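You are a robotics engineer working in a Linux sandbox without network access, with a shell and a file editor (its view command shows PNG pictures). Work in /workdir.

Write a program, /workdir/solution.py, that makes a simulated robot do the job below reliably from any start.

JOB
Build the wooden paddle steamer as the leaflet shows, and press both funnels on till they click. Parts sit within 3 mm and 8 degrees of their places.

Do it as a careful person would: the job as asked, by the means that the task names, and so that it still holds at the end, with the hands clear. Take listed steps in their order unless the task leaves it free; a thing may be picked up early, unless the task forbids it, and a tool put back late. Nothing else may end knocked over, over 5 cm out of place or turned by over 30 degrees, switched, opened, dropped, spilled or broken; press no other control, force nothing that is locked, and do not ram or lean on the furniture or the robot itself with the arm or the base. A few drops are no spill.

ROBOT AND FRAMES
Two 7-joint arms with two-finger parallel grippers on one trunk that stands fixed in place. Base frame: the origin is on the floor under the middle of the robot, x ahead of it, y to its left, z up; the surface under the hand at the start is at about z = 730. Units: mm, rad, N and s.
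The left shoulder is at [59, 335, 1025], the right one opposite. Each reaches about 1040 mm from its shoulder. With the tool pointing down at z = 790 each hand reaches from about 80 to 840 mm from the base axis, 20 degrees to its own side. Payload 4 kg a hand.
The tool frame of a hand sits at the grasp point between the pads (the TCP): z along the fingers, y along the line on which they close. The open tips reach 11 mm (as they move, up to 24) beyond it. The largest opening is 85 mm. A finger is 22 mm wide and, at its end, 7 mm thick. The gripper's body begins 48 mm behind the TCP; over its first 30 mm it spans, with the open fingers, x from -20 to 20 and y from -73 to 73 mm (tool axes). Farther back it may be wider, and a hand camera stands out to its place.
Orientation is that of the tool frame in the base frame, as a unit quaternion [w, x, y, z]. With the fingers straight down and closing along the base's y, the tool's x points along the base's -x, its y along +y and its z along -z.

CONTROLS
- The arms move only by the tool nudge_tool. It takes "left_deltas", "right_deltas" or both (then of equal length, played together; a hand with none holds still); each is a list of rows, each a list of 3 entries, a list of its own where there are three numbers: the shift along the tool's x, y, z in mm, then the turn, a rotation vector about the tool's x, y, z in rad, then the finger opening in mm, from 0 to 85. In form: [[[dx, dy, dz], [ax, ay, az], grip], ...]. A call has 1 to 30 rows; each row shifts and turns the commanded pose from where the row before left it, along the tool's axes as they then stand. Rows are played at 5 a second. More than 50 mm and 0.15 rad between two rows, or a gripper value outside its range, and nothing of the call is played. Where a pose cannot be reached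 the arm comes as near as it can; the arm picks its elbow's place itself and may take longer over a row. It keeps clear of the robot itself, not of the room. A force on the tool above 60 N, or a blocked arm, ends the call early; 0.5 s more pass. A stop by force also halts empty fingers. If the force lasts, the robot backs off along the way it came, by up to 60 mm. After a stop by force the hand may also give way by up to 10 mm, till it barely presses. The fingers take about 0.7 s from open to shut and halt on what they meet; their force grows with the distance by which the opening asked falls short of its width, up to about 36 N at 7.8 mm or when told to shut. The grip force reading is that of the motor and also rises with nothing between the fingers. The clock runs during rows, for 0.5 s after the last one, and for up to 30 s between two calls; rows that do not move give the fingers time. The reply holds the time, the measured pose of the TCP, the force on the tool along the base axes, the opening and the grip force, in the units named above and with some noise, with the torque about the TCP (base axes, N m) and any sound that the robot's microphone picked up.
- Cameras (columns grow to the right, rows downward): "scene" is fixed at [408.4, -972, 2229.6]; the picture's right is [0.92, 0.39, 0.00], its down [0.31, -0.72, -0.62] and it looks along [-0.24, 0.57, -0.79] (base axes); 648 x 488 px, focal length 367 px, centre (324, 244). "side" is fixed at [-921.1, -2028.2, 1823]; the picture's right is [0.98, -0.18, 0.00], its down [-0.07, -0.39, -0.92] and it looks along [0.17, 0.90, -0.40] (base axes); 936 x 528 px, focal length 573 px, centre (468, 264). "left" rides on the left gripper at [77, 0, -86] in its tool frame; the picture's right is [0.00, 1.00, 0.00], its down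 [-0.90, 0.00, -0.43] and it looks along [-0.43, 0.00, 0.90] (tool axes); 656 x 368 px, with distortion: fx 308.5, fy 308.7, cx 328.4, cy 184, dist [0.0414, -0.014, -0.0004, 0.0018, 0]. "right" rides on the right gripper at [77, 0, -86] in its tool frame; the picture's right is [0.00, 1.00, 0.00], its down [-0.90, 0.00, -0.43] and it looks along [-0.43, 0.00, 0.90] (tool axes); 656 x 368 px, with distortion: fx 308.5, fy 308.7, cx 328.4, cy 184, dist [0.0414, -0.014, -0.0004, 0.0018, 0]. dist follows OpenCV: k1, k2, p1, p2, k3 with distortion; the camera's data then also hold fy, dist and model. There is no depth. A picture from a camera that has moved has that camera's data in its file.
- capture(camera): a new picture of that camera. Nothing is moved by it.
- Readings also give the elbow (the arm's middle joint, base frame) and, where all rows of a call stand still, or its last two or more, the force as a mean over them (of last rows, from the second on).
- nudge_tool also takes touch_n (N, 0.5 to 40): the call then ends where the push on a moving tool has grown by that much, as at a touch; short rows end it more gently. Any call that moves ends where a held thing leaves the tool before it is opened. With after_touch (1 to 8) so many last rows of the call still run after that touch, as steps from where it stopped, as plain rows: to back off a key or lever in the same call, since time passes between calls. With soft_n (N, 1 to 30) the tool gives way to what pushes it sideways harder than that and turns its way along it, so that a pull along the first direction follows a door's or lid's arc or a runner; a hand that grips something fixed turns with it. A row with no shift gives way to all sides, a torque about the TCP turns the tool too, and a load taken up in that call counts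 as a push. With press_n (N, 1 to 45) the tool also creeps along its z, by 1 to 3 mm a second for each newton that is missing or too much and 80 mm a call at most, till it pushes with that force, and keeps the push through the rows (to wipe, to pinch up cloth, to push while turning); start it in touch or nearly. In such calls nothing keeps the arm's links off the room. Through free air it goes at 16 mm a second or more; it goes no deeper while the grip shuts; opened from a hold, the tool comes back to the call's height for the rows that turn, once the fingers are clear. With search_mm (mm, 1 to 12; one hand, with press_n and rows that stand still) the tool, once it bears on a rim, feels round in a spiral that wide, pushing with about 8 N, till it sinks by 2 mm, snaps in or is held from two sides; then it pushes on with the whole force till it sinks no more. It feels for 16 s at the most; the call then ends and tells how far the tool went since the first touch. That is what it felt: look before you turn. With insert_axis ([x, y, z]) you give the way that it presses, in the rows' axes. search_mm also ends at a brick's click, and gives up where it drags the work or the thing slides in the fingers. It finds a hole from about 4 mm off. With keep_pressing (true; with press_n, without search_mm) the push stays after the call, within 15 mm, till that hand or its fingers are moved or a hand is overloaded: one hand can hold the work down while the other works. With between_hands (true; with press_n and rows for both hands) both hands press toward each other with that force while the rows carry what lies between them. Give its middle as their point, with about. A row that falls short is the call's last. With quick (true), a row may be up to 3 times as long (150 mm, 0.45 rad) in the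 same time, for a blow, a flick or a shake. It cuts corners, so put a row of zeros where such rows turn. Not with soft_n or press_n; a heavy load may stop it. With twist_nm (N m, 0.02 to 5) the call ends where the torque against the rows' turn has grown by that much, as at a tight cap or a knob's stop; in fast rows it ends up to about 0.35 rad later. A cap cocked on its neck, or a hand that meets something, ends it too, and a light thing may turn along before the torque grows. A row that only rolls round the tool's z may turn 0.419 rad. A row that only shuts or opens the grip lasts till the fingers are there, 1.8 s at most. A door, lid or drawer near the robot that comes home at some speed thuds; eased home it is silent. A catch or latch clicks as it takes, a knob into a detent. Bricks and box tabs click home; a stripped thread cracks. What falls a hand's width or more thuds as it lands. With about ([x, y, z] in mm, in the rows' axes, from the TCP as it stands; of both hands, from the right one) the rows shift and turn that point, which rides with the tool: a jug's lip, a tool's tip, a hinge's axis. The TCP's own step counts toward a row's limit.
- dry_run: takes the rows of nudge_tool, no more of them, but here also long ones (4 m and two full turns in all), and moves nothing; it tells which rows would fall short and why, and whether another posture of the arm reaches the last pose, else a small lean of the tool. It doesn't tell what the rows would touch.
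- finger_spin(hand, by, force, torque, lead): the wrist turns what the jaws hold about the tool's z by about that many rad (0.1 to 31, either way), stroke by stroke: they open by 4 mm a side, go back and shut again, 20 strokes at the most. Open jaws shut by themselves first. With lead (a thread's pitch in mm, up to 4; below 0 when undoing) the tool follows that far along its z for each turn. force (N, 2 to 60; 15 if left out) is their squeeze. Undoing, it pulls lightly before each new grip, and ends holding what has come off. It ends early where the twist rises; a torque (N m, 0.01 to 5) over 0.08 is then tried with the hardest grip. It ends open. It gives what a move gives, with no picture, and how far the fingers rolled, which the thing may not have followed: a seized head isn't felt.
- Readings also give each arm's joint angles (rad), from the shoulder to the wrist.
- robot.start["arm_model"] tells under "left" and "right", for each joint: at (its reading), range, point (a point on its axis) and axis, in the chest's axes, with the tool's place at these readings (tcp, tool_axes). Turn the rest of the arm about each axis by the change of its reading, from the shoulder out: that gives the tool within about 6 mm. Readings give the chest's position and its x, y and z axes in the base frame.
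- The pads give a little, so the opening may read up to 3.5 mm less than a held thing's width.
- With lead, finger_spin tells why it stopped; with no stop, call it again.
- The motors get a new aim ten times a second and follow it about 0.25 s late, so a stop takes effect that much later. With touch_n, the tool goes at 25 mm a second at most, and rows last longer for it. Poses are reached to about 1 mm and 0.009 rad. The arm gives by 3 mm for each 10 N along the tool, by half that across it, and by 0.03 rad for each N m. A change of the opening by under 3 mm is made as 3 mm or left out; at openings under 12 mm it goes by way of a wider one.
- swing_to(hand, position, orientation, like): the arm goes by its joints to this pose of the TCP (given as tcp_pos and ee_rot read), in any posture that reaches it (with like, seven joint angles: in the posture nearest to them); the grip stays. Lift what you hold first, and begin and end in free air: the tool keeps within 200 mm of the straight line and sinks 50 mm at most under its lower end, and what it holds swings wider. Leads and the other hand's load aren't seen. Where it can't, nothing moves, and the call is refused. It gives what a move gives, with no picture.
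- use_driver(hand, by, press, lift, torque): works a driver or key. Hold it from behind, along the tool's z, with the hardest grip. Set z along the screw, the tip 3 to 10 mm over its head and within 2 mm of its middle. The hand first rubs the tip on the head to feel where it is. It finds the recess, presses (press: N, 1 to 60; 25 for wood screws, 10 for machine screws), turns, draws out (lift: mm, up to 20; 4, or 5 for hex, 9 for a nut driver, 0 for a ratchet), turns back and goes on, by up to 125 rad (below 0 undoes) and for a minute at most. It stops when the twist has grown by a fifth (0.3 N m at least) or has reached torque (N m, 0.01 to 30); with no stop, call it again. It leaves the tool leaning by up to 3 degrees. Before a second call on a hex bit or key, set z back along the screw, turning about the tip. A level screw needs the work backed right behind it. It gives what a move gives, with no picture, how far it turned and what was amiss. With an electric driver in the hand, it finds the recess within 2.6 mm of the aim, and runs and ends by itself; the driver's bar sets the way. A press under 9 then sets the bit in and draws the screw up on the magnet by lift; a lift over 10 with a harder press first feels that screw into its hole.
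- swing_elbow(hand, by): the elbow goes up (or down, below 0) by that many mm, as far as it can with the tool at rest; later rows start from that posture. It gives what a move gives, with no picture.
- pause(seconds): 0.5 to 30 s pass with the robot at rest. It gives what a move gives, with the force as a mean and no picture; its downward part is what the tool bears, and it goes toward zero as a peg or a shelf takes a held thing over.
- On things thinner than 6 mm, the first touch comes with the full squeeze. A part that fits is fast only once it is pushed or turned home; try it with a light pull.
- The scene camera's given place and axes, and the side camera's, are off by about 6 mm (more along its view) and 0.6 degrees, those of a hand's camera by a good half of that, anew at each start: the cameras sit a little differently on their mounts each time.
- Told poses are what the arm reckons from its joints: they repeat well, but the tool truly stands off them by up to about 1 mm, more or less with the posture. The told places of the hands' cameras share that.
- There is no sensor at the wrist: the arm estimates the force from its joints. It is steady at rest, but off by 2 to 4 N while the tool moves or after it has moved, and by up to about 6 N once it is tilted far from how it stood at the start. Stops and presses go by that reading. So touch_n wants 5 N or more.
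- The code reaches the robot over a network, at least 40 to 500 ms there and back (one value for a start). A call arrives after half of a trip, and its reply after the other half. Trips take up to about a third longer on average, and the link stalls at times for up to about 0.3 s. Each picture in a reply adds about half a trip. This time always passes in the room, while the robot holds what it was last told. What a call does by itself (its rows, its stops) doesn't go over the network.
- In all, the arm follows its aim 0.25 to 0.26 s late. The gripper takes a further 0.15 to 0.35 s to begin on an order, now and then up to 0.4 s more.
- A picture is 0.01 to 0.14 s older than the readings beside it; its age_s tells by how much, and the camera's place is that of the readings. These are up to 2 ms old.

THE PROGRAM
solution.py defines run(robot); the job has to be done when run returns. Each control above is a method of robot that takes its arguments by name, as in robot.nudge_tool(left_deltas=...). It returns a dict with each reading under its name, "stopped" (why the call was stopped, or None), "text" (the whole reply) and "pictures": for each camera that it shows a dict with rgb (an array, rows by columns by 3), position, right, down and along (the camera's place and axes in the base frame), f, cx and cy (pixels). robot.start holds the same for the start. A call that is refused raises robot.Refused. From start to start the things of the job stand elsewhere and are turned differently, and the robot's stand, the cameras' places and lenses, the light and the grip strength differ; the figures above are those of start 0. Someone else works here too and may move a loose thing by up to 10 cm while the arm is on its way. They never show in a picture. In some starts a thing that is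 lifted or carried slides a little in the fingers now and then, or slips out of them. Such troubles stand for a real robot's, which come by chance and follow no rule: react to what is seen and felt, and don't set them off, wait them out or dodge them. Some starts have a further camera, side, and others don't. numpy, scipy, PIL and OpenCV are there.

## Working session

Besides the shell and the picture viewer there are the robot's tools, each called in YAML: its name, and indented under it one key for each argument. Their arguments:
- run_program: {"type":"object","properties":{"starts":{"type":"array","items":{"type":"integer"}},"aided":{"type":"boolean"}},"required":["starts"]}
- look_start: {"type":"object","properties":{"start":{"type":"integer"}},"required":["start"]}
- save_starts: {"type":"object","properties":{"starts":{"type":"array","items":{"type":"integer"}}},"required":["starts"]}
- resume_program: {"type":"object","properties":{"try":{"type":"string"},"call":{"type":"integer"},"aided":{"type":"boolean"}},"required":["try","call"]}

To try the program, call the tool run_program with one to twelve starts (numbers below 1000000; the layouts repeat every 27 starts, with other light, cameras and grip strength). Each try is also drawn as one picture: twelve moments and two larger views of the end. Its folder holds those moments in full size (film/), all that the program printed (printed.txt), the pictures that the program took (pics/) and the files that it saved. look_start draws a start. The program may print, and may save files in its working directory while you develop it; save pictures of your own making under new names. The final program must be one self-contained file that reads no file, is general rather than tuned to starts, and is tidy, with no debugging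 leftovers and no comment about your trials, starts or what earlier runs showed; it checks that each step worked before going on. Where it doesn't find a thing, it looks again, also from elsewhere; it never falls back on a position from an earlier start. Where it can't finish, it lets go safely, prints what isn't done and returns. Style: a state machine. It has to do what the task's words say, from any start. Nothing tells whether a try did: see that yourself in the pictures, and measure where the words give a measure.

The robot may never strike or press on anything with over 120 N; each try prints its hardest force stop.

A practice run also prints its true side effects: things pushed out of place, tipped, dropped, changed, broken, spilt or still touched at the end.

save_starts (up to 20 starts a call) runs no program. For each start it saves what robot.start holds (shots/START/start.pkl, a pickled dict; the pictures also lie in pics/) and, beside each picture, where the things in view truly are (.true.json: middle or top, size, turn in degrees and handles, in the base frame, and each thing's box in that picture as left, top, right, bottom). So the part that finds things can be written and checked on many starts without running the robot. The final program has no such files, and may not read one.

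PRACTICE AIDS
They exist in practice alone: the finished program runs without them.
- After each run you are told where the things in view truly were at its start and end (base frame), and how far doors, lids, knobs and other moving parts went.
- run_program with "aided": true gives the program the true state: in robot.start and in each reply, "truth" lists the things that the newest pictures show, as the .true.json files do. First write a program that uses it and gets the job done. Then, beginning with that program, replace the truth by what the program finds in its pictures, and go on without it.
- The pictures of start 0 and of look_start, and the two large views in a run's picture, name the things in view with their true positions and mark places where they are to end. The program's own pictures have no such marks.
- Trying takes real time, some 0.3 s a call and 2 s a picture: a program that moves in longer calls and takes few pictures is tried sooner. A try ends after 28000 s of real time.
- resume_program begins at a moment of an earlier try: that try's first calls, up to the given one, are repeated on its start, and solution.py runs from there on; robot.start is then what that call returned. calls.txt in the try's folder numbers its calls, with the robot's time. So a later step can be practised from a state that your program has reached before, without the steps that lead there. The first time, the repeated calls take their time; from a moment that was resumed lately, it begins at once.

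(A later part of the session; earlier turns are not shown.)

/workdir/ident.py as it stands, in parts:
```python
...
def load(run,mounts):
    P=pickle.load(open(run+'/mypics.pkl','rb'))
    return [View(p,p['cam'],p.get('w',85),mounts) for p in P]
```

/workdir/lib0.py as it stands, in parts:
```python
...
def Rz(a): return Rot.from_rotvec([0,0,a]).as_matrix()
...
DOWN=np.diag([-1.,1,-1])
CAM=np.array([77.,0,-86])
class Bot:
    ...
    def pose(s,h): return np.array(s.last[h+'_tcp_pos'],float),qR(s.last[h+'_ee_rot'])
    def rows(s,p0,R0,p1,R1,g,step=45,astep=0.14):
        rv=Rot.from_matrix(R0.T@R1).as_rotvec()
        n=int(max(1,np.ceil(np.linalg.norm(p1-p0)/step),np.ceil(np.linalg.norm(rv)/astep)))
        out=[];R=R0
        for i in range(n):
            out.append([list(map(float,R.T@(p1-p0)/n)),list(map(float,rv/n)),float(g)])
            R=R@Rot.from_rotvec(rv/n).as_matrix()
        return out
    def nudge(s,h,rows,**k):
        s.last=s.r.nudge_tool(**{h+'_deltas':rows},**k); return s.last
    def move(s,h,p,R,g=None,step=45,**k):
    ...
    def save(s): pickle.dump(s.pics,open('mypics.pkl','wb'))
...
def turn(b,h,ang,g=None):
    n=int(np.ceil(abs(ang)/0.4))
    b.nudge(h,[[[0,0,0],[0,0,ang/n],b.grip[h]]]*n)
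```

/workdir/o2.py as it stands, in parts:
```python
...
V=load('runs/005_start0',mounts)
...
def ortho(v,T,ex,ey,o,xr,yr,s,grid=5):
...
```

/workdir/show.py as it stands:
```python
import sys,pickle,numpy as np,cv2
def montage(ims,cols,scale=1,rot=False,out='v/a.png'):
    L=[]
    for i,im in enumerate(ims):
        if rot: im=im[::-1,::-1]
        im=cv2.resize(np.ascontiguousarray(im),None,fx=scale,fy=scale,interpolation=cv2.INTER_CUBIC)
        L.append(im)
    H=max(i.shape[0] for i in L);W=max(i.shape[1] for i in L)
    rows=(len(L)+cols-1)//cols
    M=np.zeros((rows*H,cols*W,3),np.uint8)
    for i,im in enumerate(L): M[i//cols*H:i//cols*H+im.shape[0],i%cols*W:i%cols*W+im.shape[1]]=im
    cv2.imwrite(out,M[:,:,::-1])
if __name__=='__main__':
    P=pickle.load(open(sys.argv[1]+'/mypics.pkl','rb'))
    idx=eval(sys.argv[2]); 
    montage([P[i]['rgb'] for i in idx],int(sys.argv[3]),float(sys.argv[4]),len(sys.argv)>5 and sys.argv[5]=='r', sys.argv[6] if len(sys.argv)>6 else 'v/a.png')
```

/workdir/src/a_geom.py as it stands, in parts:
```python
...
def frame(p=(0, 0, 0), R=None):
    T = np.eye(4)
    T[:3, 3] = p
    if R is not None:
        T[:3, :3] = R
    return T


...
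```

```bash
cd /workdir; cut -c1-420 runs/006_start0/printed.txt | head -78 | grep -v "move err \[ *-\?[01]\.[0-9 ]* *-\?[01]\.[0-9 ]* *-\?[01]\.[0-9 ]*\]"; python3 show.py runs/006_start0 "[0,1,2,4,6,8]" 2 1.3 r v/a.png
```

```text
{'stopped': None, 'text': 'right hand would fall short: row 3 (row 3: joint 4 at its end (1 is at the shoulder); short by 610.0 mm and 0.0 rad; no clear posture reaches the last pose from here)', 'right hand would fall short': 'row 3 (row 3: joint 4 at its end (1 is at the shoulder); short by 610.0 mm and 0.0 rad; no clear posture reaches the last pose from here)', 'pictures': {}}
{'stopped': None, 'text': 'right hand would fall short: row 1 (row 1: joint 6, 7 at its end (1 is at the shoulder); short by 2.0 mm and 0.611 rad; another posture of the arm reaches the last pose)', 'right hand would fall short': 'row 1 (row 1: joint 6, 7 at its end (1 is at the shoulder); short by 2.0 mm and 0.611 rad; another posture of the arm reaches the last pose)', 'pictures': {}}
{'stopped': None, 'text': 'every row is in reach', 'every row is in reach': '', 'pictures': {}}
refused left it found no way there; nothing moved
85 85.3 0.0
56 56.4 0.0
24 24.4 0.1
0 0.0 26.1
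swing left [-0.1 -0.2  0. ] 25.2 [0.445, 0.264, 0.637, 1.752, -0.169, 1.176, 0.241] None
swing right [-0.4 -0.3  0.2] 28.7 [0.463, 0.639, 0.916, 1.581, -0.539, 1.19, -1.316] None
grip 22.1 35.3 [-1.9, -1.0, 3.0]
swing right [-0.2 -0.3 -0.2] 43.2 [-0.38, 0.894, -0.503, 1.923, 1.529, -0.922, -0.349] None
refused left it found no way there; nothing moved
swing left [ 0.  -0.1 -0.2] 44.3 [0.445, 0.264, 0.637, 1.752, -0.168, 1.176, 0.241] None
swing right [-0.3  0.  -0.2] 54.2 [-0.056, 0.517, 0.054, 1.557, -0.031, 1.07, -1.768] None
swing right [0.5 0.1 0.5] 62.2 [0.044, 0.649, 0.199, 1.319, -0.131, 1.183, -1.545] None
grip 17.7 35.6 [-0.1, -0.4, 1.8]
swing right [ 0.  -0.3 -0.6] 76.9 [-0.147, 0.824, -0.148, 1.936, 1.428, -1.175, -0.37] None
refused left it found no way there; nothing moved
swing left [ 0.  -0.1 -0.2] 78.0 [0.443, 0.264, 0.635, 1.752, -0.168, 1.176, 0.241] None
swing right [ 0.  -0.3 -0.8] 86.1 [0.22, 0.684, 0.527, 1.326, -0.347, 1.222, -1.382] None
swing right [-0.4  0.3  0.8] 93.9 [0.054, 0.815, 0.274, 1.005, -0.202, 1.347, -1.527] None
grip 26.0 36.1 [-1.0, 0.0, 1.3]
swing right [ 0.   0.8 -0.8] 111.7 [-0.466, 0.944, -0.646, 1.92, 1.574, -0.806, -0.347] None
refused left it found no way there; nothing moved
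swing left [ 0.   0.  -0.2] 112.7 [0.443, 0.264, 0.635, 1.752, -0.168, 1.176, 0.241] None
swing right [-0.1 -0.4 -0.7] 123.7 [-0.11, 0.82, -0.103, 0.993, 0.079, 1.337, -1.686] None
swing right [0.  0.3 0.3] 132.3 [-0.033, 1.08, 0.199, 0.438, -0.175, 1.634, -1.386] None
right move err [ 0.8 -0.3  2.5] [ 0.004 -0.001  0.008] t 133.5 []
grip 0.0 26.4 [-0.4, -0.2, -0.6]
swing right [-0.4  0.6  0.1] 146.0 [-0.698, 1.215, -1.121, 1.913, 1.876, -0.358, -0.463] None
refused left it found no way there; nothing moved
swing left [ 0.  -0.1 -0.2] 147.1 [0.443, 0.264, 0.634, 1.752, -0.168, 1.176, 0.239] None
swing right [ 0.3  0.3 -0.4] 153.8 [-0.098, 1.082, -0.127, 0.442, 0.112, 1.62, -1.456] None
swing right [-0.7 -0.2 -0.5] 162.4 [0.134, 1.26, -0.173, 0.04, 0.171, 1.838, -1.799] None
grip 49.9 35.5 [-1.6, -0.2, 3.3]
swing right [ 0.5 -0.2  0.4] 181.7 [-0.752, 1.37, -1.306, 1.915, 2.332, -0.164, -0.833] None
refused left it found no way there; nothing moved
swing left [ 0.1 -0.1 -0.2] 182.9 [0.442, 0.264, 0.634, 1.752, -0.168, 1.176, 0.239] None
refused right it found no way there; nothing moved
right move err [-1.7  0.4 22.8] [ 0.022 -0.021  0.035] t 188.8 []
stopped stopped in row 2 (right hand): the force on the tool changed by as much as was asked; the commanded pose now lies on the row's line, as far along as the tool got
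swing right [ 0.3 -0.3  0.2] 198.3 [-0.548, 0.307, -0.642, 1.716, 0.195, 1.182, -0.148] None
swing left [0.1 0.2 0.3] 202.5 [0.093, 0.942, -0.447, 0.803, 0.361, 1.45, 1.405] None
grip 0.0 28.2 [-7.9, 2.4, 29.1]
left move err [  0.8   1.  -22.4] [ 0.016  0.045 -0.001] t 208.0 []
```

View /workdir/v/a.png

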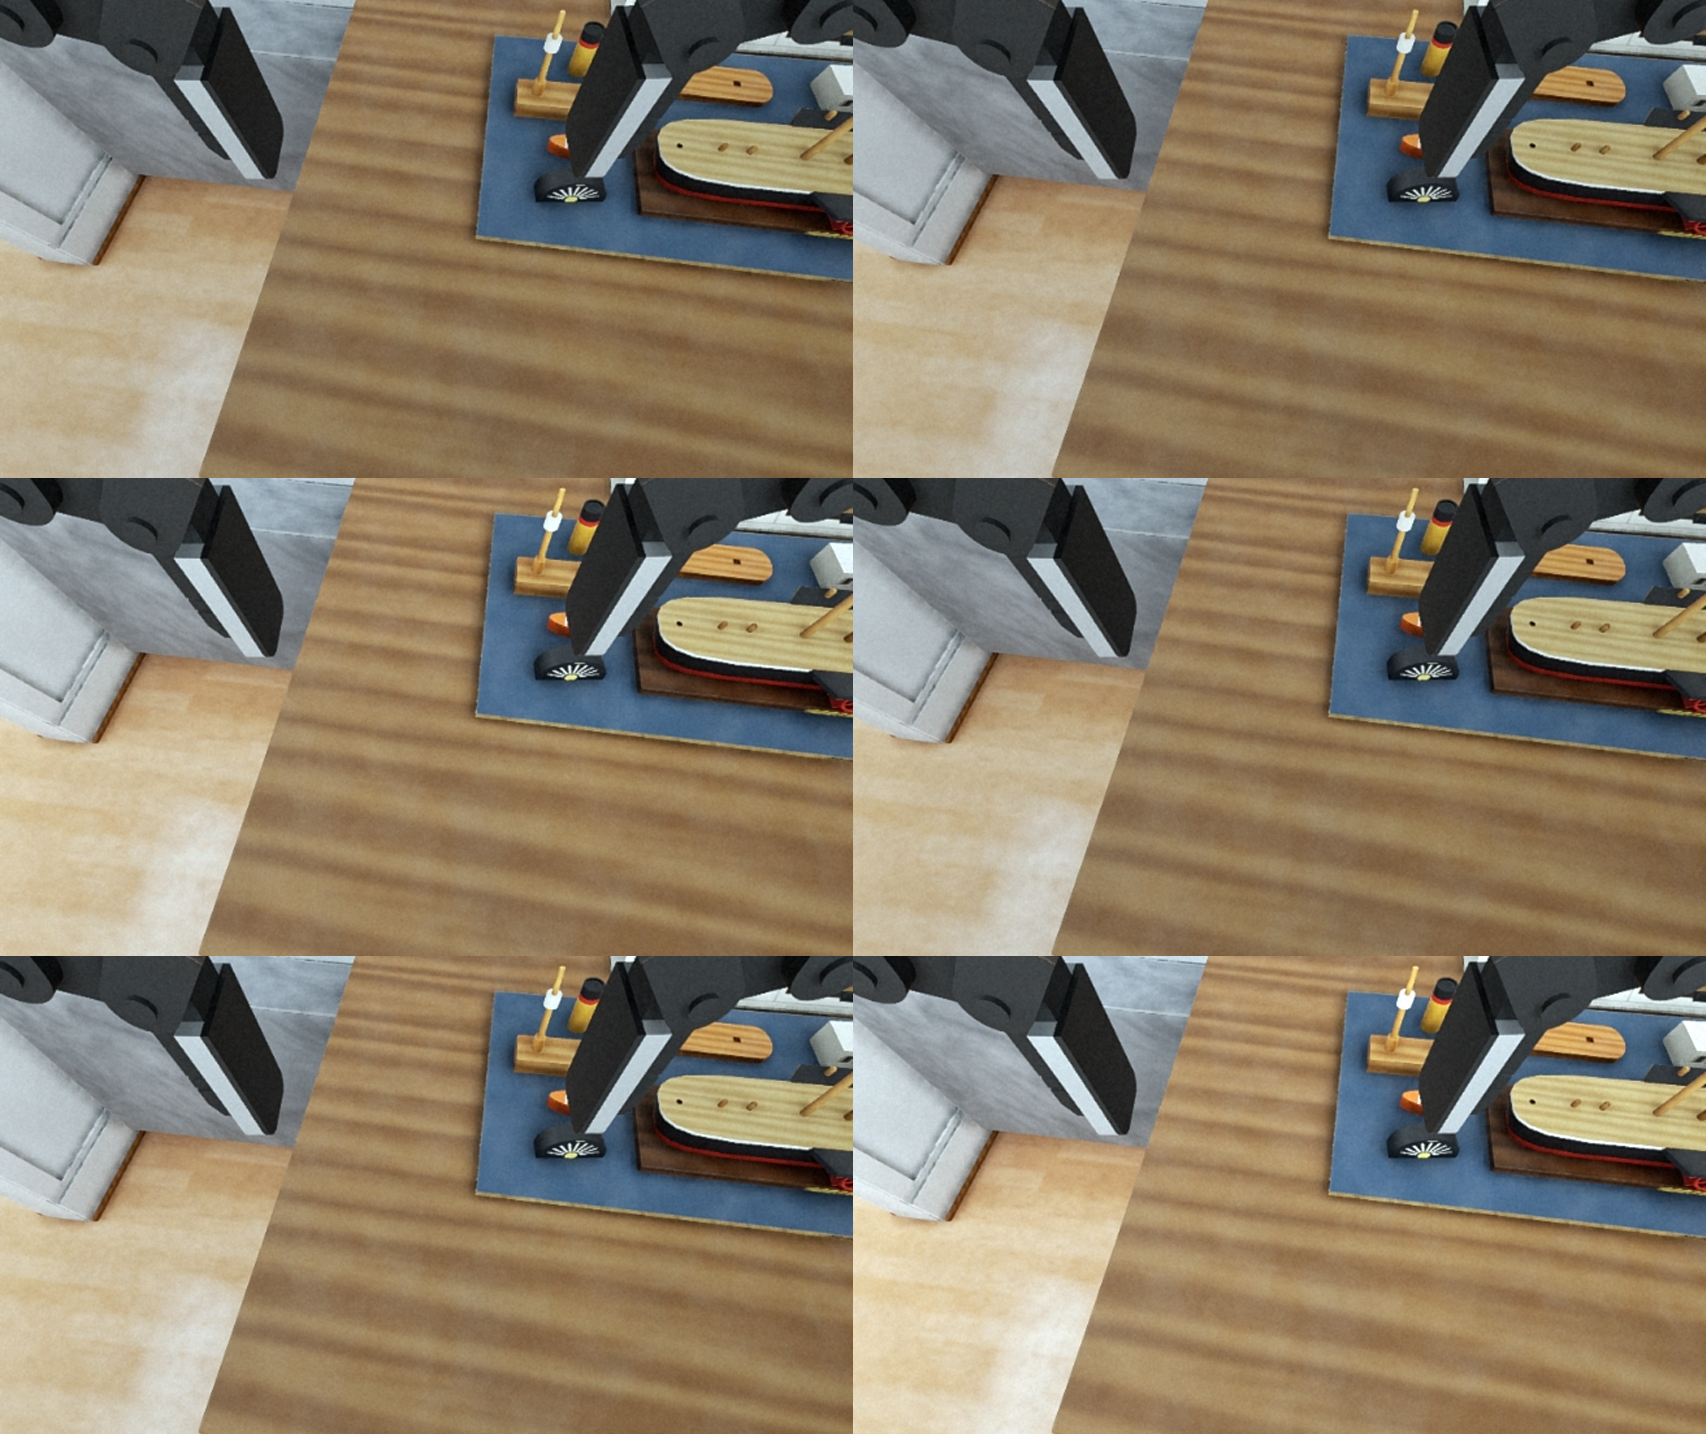

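```bash
cd /workdir; cat > ex4.py <<'E'
def ext(w): return 11+np.sqrt(57.5**2-(37-(85.4-w)/2)**2)-44
def tool(spin,az=0,lean=0):
    az=np.radians(az)
    return Rot.from_rotvec(np.radians(lean)*np.array([np.sin(az),-np.cos(az),0])).as_matrix()@Rz(np.radians(spin))@Rz(np.pi)@DOWN
def run(robot):
    b=Bot(robot)
    def go(h,p,R,**k):
        p0,R0=b.pose(h);rows=b.rows(p0,R0,np.array(p,float),R,b.grip[h],140,.4)
        r=robot.dry_run(**{h+'_deltas':rows})
        if 'every row' not in r['text']: print('NO',h,p,r['text']); return False
        b.move(h,p,R,**k); print('    ',b.last[h+'_joint angles']); return True
    def snap(h):
        p=b.snap(h);o='left' if h=='right' else 'right';p['other']=b.pose(o);p['ow']=b.last[o+'_grip_width'];p['w']=b.last[h+'_grip_width']
    def look(h,t,d,el):
        R=tool(90,-90,el-25.5) if h=='left' else tool(-90,90,el-25.5)
        v=R@np.array([-.43,0,.903])
        return go(h,np.array(t)-v*d-R@CAM,R)
    try:
        go('left',[450,350,1050],DOWN);turn(b,'left',np.pi/2)
        P=np.array([560,-80,930.])
        go('right',P,DOWN)
        assert look('left',P+[0,0,70],300,80);snap('left')
        turn(b,'right',np.pi/2);snap('left')
        turn(b,'right',np.pi/2)
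        for w in(85,56,24,0):
            b.grip['right']=w;b.nudge('right',[[[0,0,0],[0,0,0],w]]);snap('right')
        turn(b,'right',np.pi/2)
        for w in(0,24,56,85):
            b.grip['right']=w;b.nudge('right',[[[0,0,0],[0,0,0],w]]);snap('left')
        turn(b,'right',-np.pi/2)
        def show(h,o,x,y,spin,w,ht,op,sg,zs=739,lean=0):
            R=tool(spin,0,lean)
            p=np.array([x,y,zs+ht])-ext(w)*R[:,2]
            b.grip[h]=op
            assert go(h,[x-40,y,890],R);snap(h);assert go(h,p+[0,0,40],R);b.move(h,p,R,step=15,touch_n=10)
            if b.last['stopped']: go(h,[x-40,y,890],R);return
            b.grip[h]=0;r=b.nudge(h,[[[0,0,0],[0,0,0],0]]);print('grip',r[h+'_grip_width'],r[h+'_grasp_force'],r[h+'_wrist_force']);snap(h)
            assert go(h,p+[0,0,50],R);assert go(h,[x-40,y,930],R)
            Q=np.array([580,-100*sg,980.]);R2=tool(spin,90*sg,65)
            if go(h,Q,R2):
                if look(o,Q+R2[:,2]*(ht+24),165+40*(ht>50),88): snap(o)
                snap(h)
                look(o,[580,130*sg,980],200,80)
            assert go(h,[x-40,y,930],R);assert go(h,p+[0,0,40],R);b.move(h,p+[0,0,.5],R,step=10,touch_n=8)
            b.grip[h]=op;b.nudge(h,[[[0,0,0],[0,0,0],op]]);go(h,p+[0,0,50],R);go(h,[x-40,y,930],R)
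        show('right','left',743,-379,4,40,12,65,1)
        show('right','left',542,-372,72,22,20,50,1)
        show('right','left',604,-365,82,18,6,45,1)
        show('right','left',669,-369,82,26,40,50,1)
        show('right','left',758,-233,85,50,10,75,1)
        go('right',[500,-300,1000],tool(0));go('right',[500,-300,1000],tool(-90));go('left',[500,300,1000],tool(0))
        show('left','right',683,174,-104,24,4,50,-1)
        show('left','right',758.5,212.5,0,16,62,40,-1,761,10)
    finally: b.save()
E
cat lib0.py ex4.py > solution.py
```

```text
(no output)
```

run_program:
  starts: [0]

```text
start 0: the program crashed; ended at 7 s after 6 calls; force stops 0; side effects: none; picture: runs/007_start0/film.png
truly, at the start (base frame, mm): steamer hull middle [626.0, -96.0, 796.0], turned -98.0 degrees; saloon block middle [758.0, -233.0, 754.0], turned -95.0 degrees; sun deck middle [790.0, 0.0, 744.0], turned -100.0 degrees; wheelhouse middle [743.0, -379.0, 755.0], turned -86.0 degrees; paddle box middle [624.0, 187.0, 758.0], turned -90.0 degrees; paddle box middle [542.0, -372.0, 758.0], turned -108.0 degrees; lifeboat middle [683.0, 174.0, 748.0], turned -104.0 degrees; capstan middle [604.0, -365.0, 749.0], turned -98.0 degrees; mast middle [759.0, 212.0, 806.0], turned -98.0 degrees; flagstaff middle [743.0, 158.0, 785.0], turned -8.0 degrees; steamer funnel middle [820.0, 145.0, 770.0], turned -98.0 degrees; steamer funnel middle [669.0, -369.0, 770.0], turned -98.0 degrees; mast holder middle [755.0, 184.0, 750.0], turned -98.0 degrees; steamer project board middle [680.0, -103.0, 734.0], turned -98.0 degrees
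truly, at the end (base frame, mm): steamer hull middle [626.0, -96.0, 796.0], turned -98.0 degrees; saloon block middle [758.0, -233.0, 754.0], turned -95.0 degrees; sun deck middle [790.0, 0.0, 744.0], turned -100.0 degrees; wheelhouse middle [743.0, -379.0, 755.0], turned -86.0 degrees; paddle box middle [624.0, 187.0, 758.0], turned -90.0 degrees; paddle box middle [542.0, -372.0, 758.0], turned -108.0 degrees; lifeboat middle [683.0, 174.0, 748.0], turned -104.0 degrees; capstan middle [604.0, -365.0, 749.0], turned -98.0 degrees; mast middle [759.0, 212.0, 806.0], turned -98.0 degrees; flagstaff middle [743.0, 158.0, 785.0], turned -8.0 degrees; steamer funnel middle [820.0, 145.0, 770.0], turned -98.0 degrees; steamer funnel middle [669.0, -369.0, 770.0], turned -98.0 degrees; steamer project board middle [680.0, -103.0, 734.0], turned -98.0 degrees; mast holder middle [755.0, 184.0, 750.0], turned -98.0 degrees; paddle steamer leaflet middle [950.0, -140.0, 863.0], turned -98.0 degrees
left move err [-0.1 -0.3  1. ] [-0.002 -0.004  0.   ] t 1.8 []
     [-0.744, 0.326, -0.934, 1.592, 0.265, 1.354, 2.92]
right move err [-0.5 -0.8  0.4] [ 0.002 -0.002  0.   ] t 6.5 []
     [0.089, 0.805, -0.764, 1.239, 0.543, 1.3, 2.306]
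NO left [ 560.          100.72651304 1065.03796956] left hand would fall short: row 2, 3 (row 2: joint 6, 7 at its end (1 is at the shoulder); short by 90.0 mm and 0.367 rad; another posture of the arm reaches the last pose)
Traceback (most recent call last):
  File "solution.py", line 67, in run
    assert look('left',P+[0,0,70],300,80);snap('left')
           ~~~~^^^^^^^^^^^^^^^^^^^^^^^^^^
AssertionError
```

```bash
cd /workdir; sed -i "s|turn(b,'left',np.pi/2)|turn(b,'left',-1.5*np.pi)|" ex4.py; cat lib0.py ex4.py > solution.py
```

```text
(no output)
```

run_program:
  starts: [0]

```text
start 0: the program ran to its end; ended at 192 s after 201 calls; force stops 0; side effects: none; picture: runs/008_start0/film.png
truly, at the start (base frame, mm): steamer hull middle [626.0, -96.0, 796.0], turned -98.0 degrees; saloon block middle [758.0, -233.0, 754.0], turned -95.0 degrees; sun deck middle [790.0, 0.0, 744.0], turned -100.0 degrees; wheelhouse middle [743.0, -379.0, 755.0], turned -86.0 degrees; paddle box middle [624.0, 187.0, 758.0], turned -90.0 degrees; paddle box middle [542.0, -372.0, 758.0], turned -108.0 degrees; lifeboat middle [683.0, 174.0, 748.0], turned -104.0 degrees; capstan middle [604.0, -365.0, 749.0], turned -98.0 degrees; mast middle [759.0, 212.0, 806.0], turned -98.0 degrees; flagstaff middle [743.0, 158.0, 785.0], turned -8.0 degrees; steamer funnel middle [820.0, 145.0, 770.0], turned -98.0 degrees; steamer funnel middle [669.0, -369.0, 770.0], turned -98.0 degrees; mast holder middle [755.0, 184.0, 750.0], turned -98.0 degrees; steamer project board middle [680.0, -103.0, 734.0], turned -98.0 degrees
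truly, at the end (base frame, mm): steamer hull middle [626.0, -96.0, 796.0], turned -98.0 degrees; saloon block middle [756.0, -234.0, 754.0], turned -95.0 degrees; sun deck middle [790.0, 0.0, 744.0], turned -100.0 degrees; wheelhouse middle [743.0, -379.0, 755.0], turned -86.0 degrees; paddle box middle [624.0, 187.0, 758.0], turned -90.0 degrees; paddle box middle [542.0, -371.0, 758.0], turned -108.0 degrees; lifeboat middle [683.0, 174.0, 748.0], turned -104.0 degrees; capstan middle [604.0, -365.0, 749.0], turned -98.0 degrees; mast middle [758.0, 212.0, 807.0], turned -98.0 degrees; flagstaff middle [743.0, 157.0, 785.0], turned -8.0 degrees; steamer funnel middle [820.0, 145.0, 770.0], turned -98.0 degrees; steamer funnel middle [668.0, -370.0, 770.0], turned -98.0 degrees; mast holder middle [755.0, 184.0, 750.0], turned -98.0 degrees; steamer project board middle [680.0, -103.0, 734.0], turned -98.0 degrees; paddle steamer leaflet middle [950.0, -140.0, 863.0], turned -98.0 degrees
 [-0.001 -0.001 -0.002] t 147.6 []
     [0.106, 0.99, -0.138, 0.646, 0.117, 1.511, 1.293]
right move err [-0.3  0.3 -0.3] [ 0.004 -0.004 -0.006] t 150.5 []
     [0.176, 0.351, 0.159, 1.583, -0.061, 1.21, -0.012]
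right move err [ 0.   1.2 -0.7] [ 0.003  0.006 -0.003] t 153.6 []
     [0.424, 0.379, 0.511, 1.581, -0.195, 1.239, -1.45]
left move err [-0.8  0.7 -0.5] [-0.004  0.002  0.002] t 157.7 []
     [0.571, 0.408, 0.74, 1.593, -0.288, 1.253, 0.218]
left move err [ 1.2 -0.1  0.2] [ 0.006  0.002 -0.004] t 160.9 []
     [0.353, 0.833, 0.199, 1.1, -0.15, 1.227, 1.651]
left move err [0.2 0.3 0.2] [-0.003 -0.002  0.001] t 162.3 []
     [0.326, 1.011, 0.204, 1.0, -0.194, 1.145, 1.679]
stopped stopped in row 3 (left hand): the force on the tool changed by as much as was asked; the commanded pose now lies on the row's line, as far along as the tool got
left move err [ 0.7  0.5 24.4] [-0.003 -0.01   0.001] t 164.1 []
left move err [-0.7 -0.3 -0.5] [0.003 0.005 0.001] t 165.4 []
     [0.351, 0.829, 0.192, 1.105, -0.148, 1.225, 1.644]
left move err [0.  0.8 0.6] [-0.001  0.004  0.006] t 168.8 []
     [0.45, 0.911, 0.616, 1.054, -0.51, 1.14, 0.094]
left move err [ 0.4 -0.4  0.1] [ 0.    -0.002 -0.002] t 169.8 []
     [0.391, 1.0, 0.6, 0.859, -0.515, 1.222, 0.065]
left move err [ 0.1 -0.1 -0.3] [-0.002 -0.006 -0.   ] t 172.0 []
grip 15.6 35.7 [0.2, 0.7, 1.4]
left move err [0.2 0.3 0.4] [0.004 0.008 0.   ] t 174.5 []
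     [0.391, 1.002, 0.621, 0.822, -0.524, 1.269, 0.056]
left move err [-0.9 -0.3  0.1] [-0.002 -0.006 -0.   ] t 175.6 []
     [0.454, 0.869, 0.632, 1.011, -0.492, 1.211, 0.084]
left move err [0.9 0.6 0.5] [-0.004  0.001 -0.003] t 178.0 []
     [-0.04, 0.775, 0.099, 1.552, -1.229, 1.401, 0.754]
right move err [ 0.9 -0.3  0.2] [-0.002  0.002 -0.006] t 180.4 []
     [0.017, 0.747, 0.084, 1.559, -1.223, 1.318, -0.873]
right move err [0.3 0.4 0.1] [ 0.001 -0.004  0.002] t 182.9 []
     [-0.134, 0.668, 0.206, 1.401, -1.007, 1.559, -0.967]
left move err [-0.6  0.3  0.9] [-0.001 -0.002  0.006] t 185.4 []
     [0.443, 0.867, 0.611, 1.0, -0.473, 1.218, 0.066]
left move err [ 0.2  0.3 -2. ] [-0.002  0.002 -0.   ] t 186.4 []
     [0.384, 1.0, 0.581, 0.859, -0.499, 1.216, 0.056]
left move err [-0.2 -0.4  0.6] [-0.  0.  0.] t 188.5 []
left move err [-0.1  0.5  0.1] [-0.     0.002  0.   ] t 190.9 []
     [0.387, 0.991, 0.604, 0.841, -0.511, 1.248, 0.056]
left move err [-0.7 -0.9 -0.5] [-0.002 -0.002 -0.002] t 192.0 []
     [0.445, 0.871, 0.614, 1.0, -0.478, 1.216, 0.075]
```

```bash
cd /workdir; grep -E "^(NO|grip|stopped)" runs/008_start0/printed.txt | cut -c1-200; python3 - <<'E'
import pickle,numpy as np
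from show import montage
P=pickle.load(open('runs/008_start0/mypics.pkl','rb'))
print([(i,p['cam'][0],p['w'],p['ow']) for i,p in enumerate(P)])
montage([P[i]['rgb'] for i in (0,1,6,7,8,9)],2,1.2)
E
```

```text
grip 39.5 35.7 [-1.3, -1.3, 2.0]
grip 22.1 35.5 [0.2, -0.4, 2.9]
stopped stopped in row 3 (right hand): the force on the tool changed by as much as was asked; the commanded pose now lies on the row's line, as far along as the tool got
grip 26.0 35.4 [-0.7, -0.7, 2.1]
grip 49.9 35.7 [0.2, 0.4, 2.1]
stopped stopped in row 3 (left hand): the force on the tool changed by as much as was asked; the commanded pose now lies on the row's line, as far along as the tool got
grip 15.6 35.7 [0.2, 0.7, 1.4]
[(0, 'l', 85.3, 85.3), (1, 'l', 85.3, 85.3), (2, 'r', 85.3, 85.3), (3, 'r', 56.4, 85.3), (4, 'r', 24.4, 85.3), (5, 'r', 0.0, 85.3), (6, 'l', 85.3, 0.0), (7, 'l', 85.3, 23.9), (8, 'l', 85.3, 55.9), (9, 'l', 85.3, 84.8), (10, 'r', 64.7, 85.3), (11, 'r', 39.5, 85.3), (12, 'l', 85.3, 39.5), (13, 'r', 39.5, 85.3), (14, 'r', 50.4, 85.3), (15, 'r', 22.1, 85.3), (16, 'l', 85.3, 22.1), (17, 'r', 22.1, 85.3), (18, 'r', 44.7, 85.3), (19, 'r', 49.7, 85.3), (20, 'r', 26.0, 85.3), (21, 'l', 85.3, 26.0), (22, 'r', 26.0, 85.3), (23, 'r', 75.7, 85.3), (24, 'r', 49.9, 85.3), (25, 'l', 85.3, 49.9), (26, 'r', 49.9, 85.3), (27, 'l', 50.4, 75.1), (28, 'l', 40.3, 75.1), (29, 'l', 15.6, 75.1), (30, 'r', 75.1, 15.6), (31, 'l', 15.6, 75.1)]
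```

View /workdir/v/a.png

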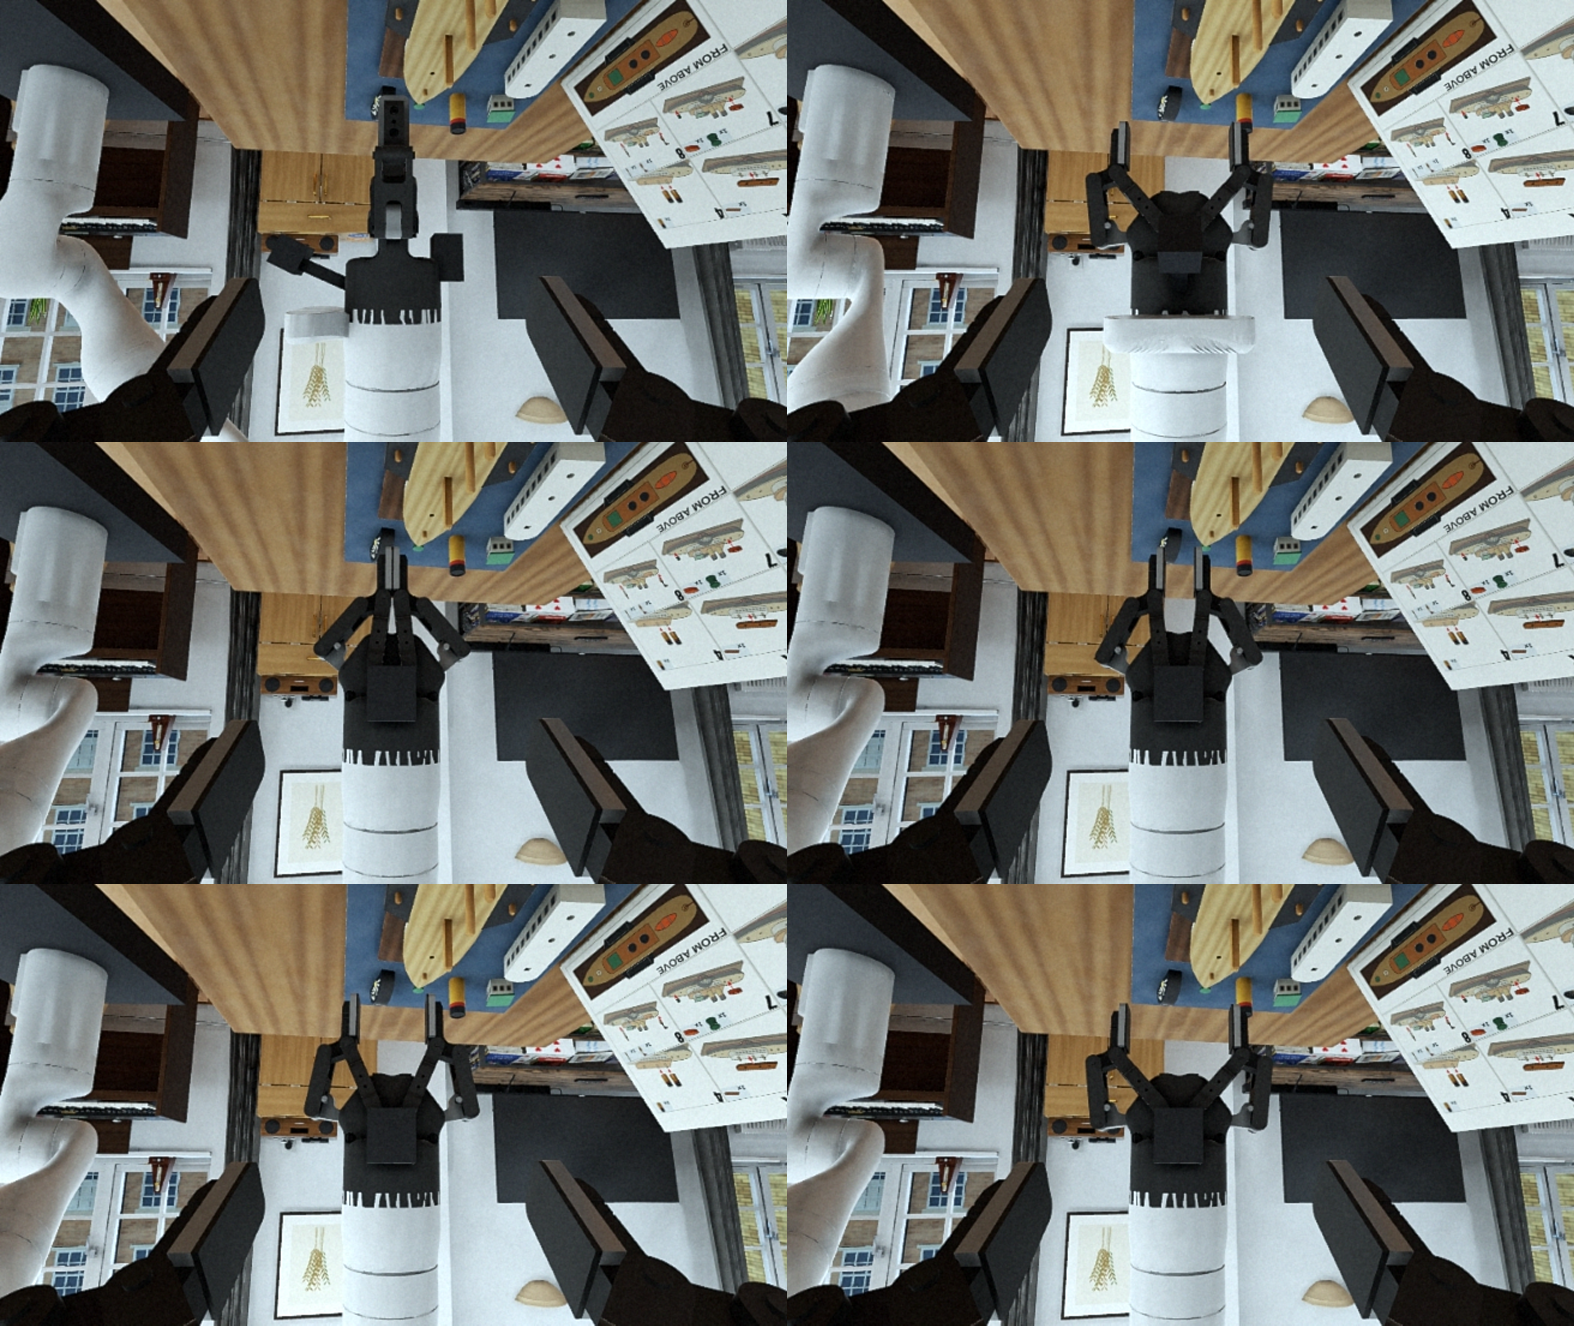

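```bash
cd /workdir; cat > o3.py <<'E'
exec(open('o2.py').read().split("if __name__")[0])
P=pickle.load(open('runs/008_start0/mypics.pkl','rb'));V=load('runs/008_start0',mounts)
def gam(im): return (255*(im/255.)**.55).astype(np.uint8)
if __name__=='__main__':
  a=[gam(ortho(V[0],frame(*P[0]['other']),EX,EZ,(0,0,0),(-70,110),(-190,40),3.3,10))]+[gam(ortho(V[i],frame(*P[i]['other']),EY,EZ,(x,0,0),(-90,90),(-190,40),3.3,10)) for i,x in ((7,-13),(9,-13))]
  montage(a,3)
  cr=lambda i,x,y:cv2.getRectSubPix(P[i]['rgb'],(200,150),(x,y))
  montage([cr(12,328,184),cr(16,328,184),cr(21,328,184),cr(25,328,120),cr(25,328,250),cr(30,328,184)],3,3,out='v/b.png')
E
python3 o3.py
```

```text
(no output)
```

View /workdir/v/a.png

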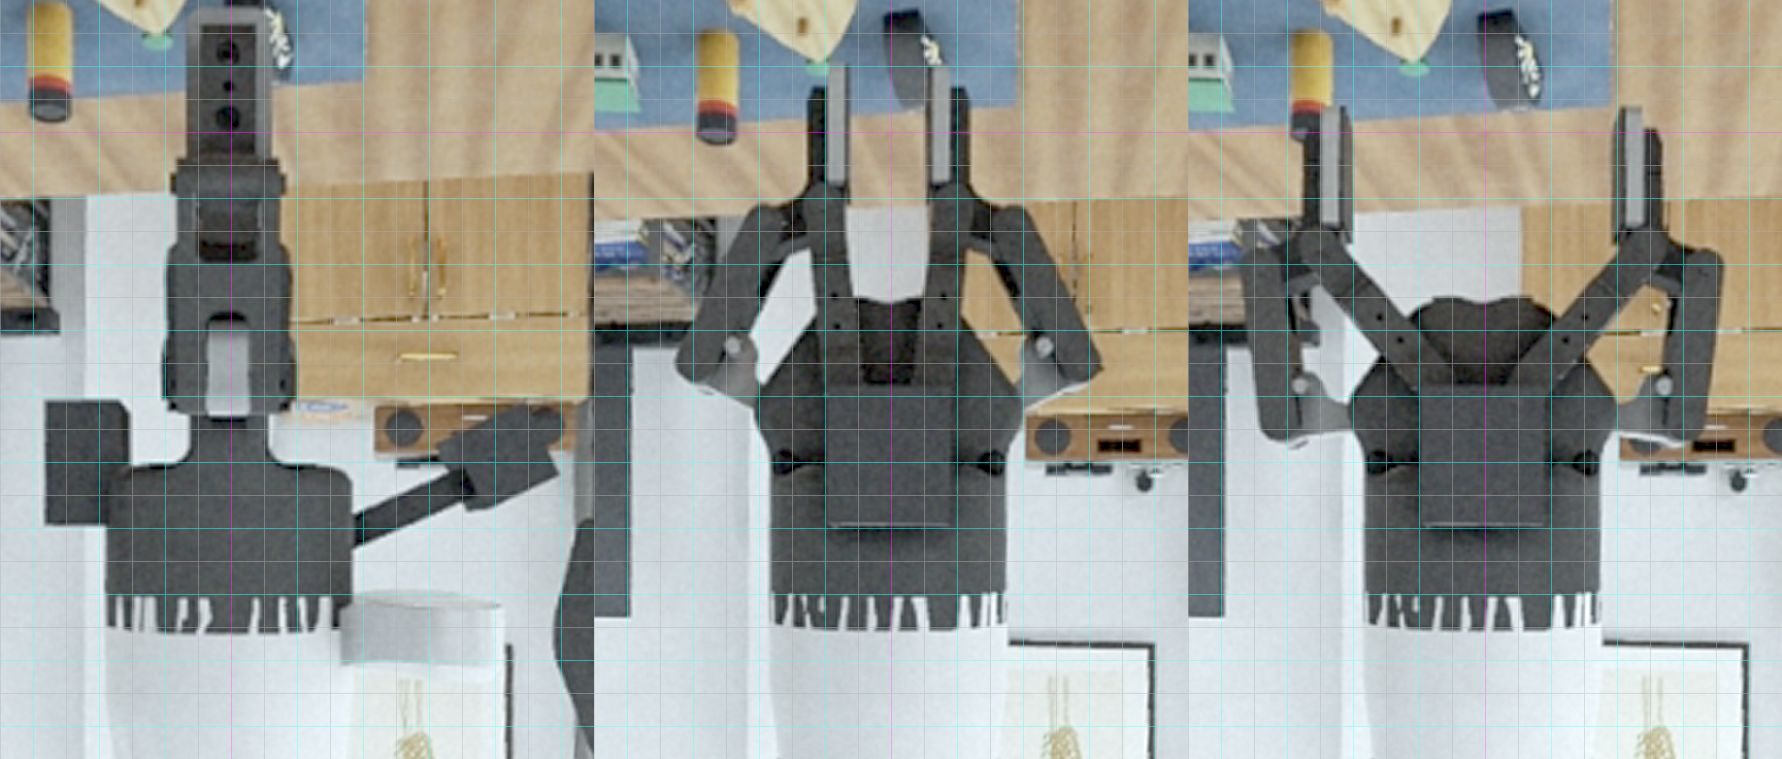

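View /workdir/v/b.png

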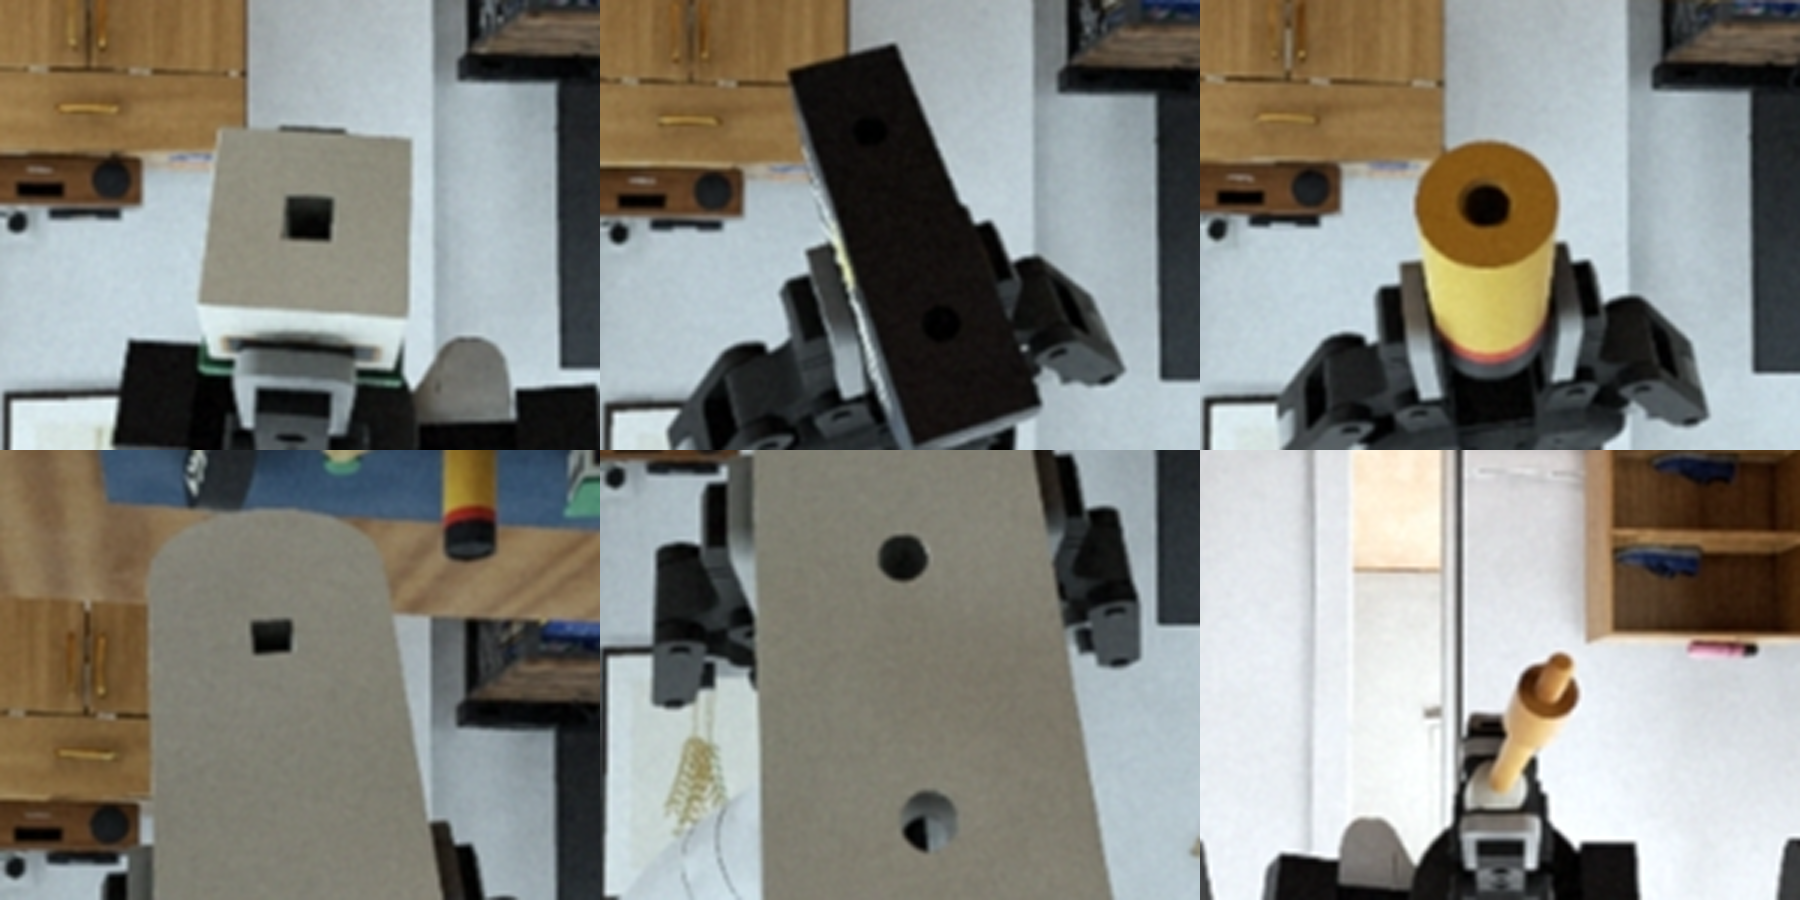

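```bash
cd /workdir; python3 - <<'E'
import pickle,numpy as np,cv2
from show import montage
L=[]
for s in range(1,27,1):
    st=pickle.load(open(f'shots/{s}/start.pkl','rb'))
    best=None
    for h in('left','right'):
        im=st['pictures'][h]['rgb']; sc=((im[...,2].astype(int)-im[...,0])>25).sum()
        if best is None or sc>best[0]: best=(sc,im)
    L.append(best[1][90:])
montage(L[:24],4,0.72)
E
```

```text
(no output)
```

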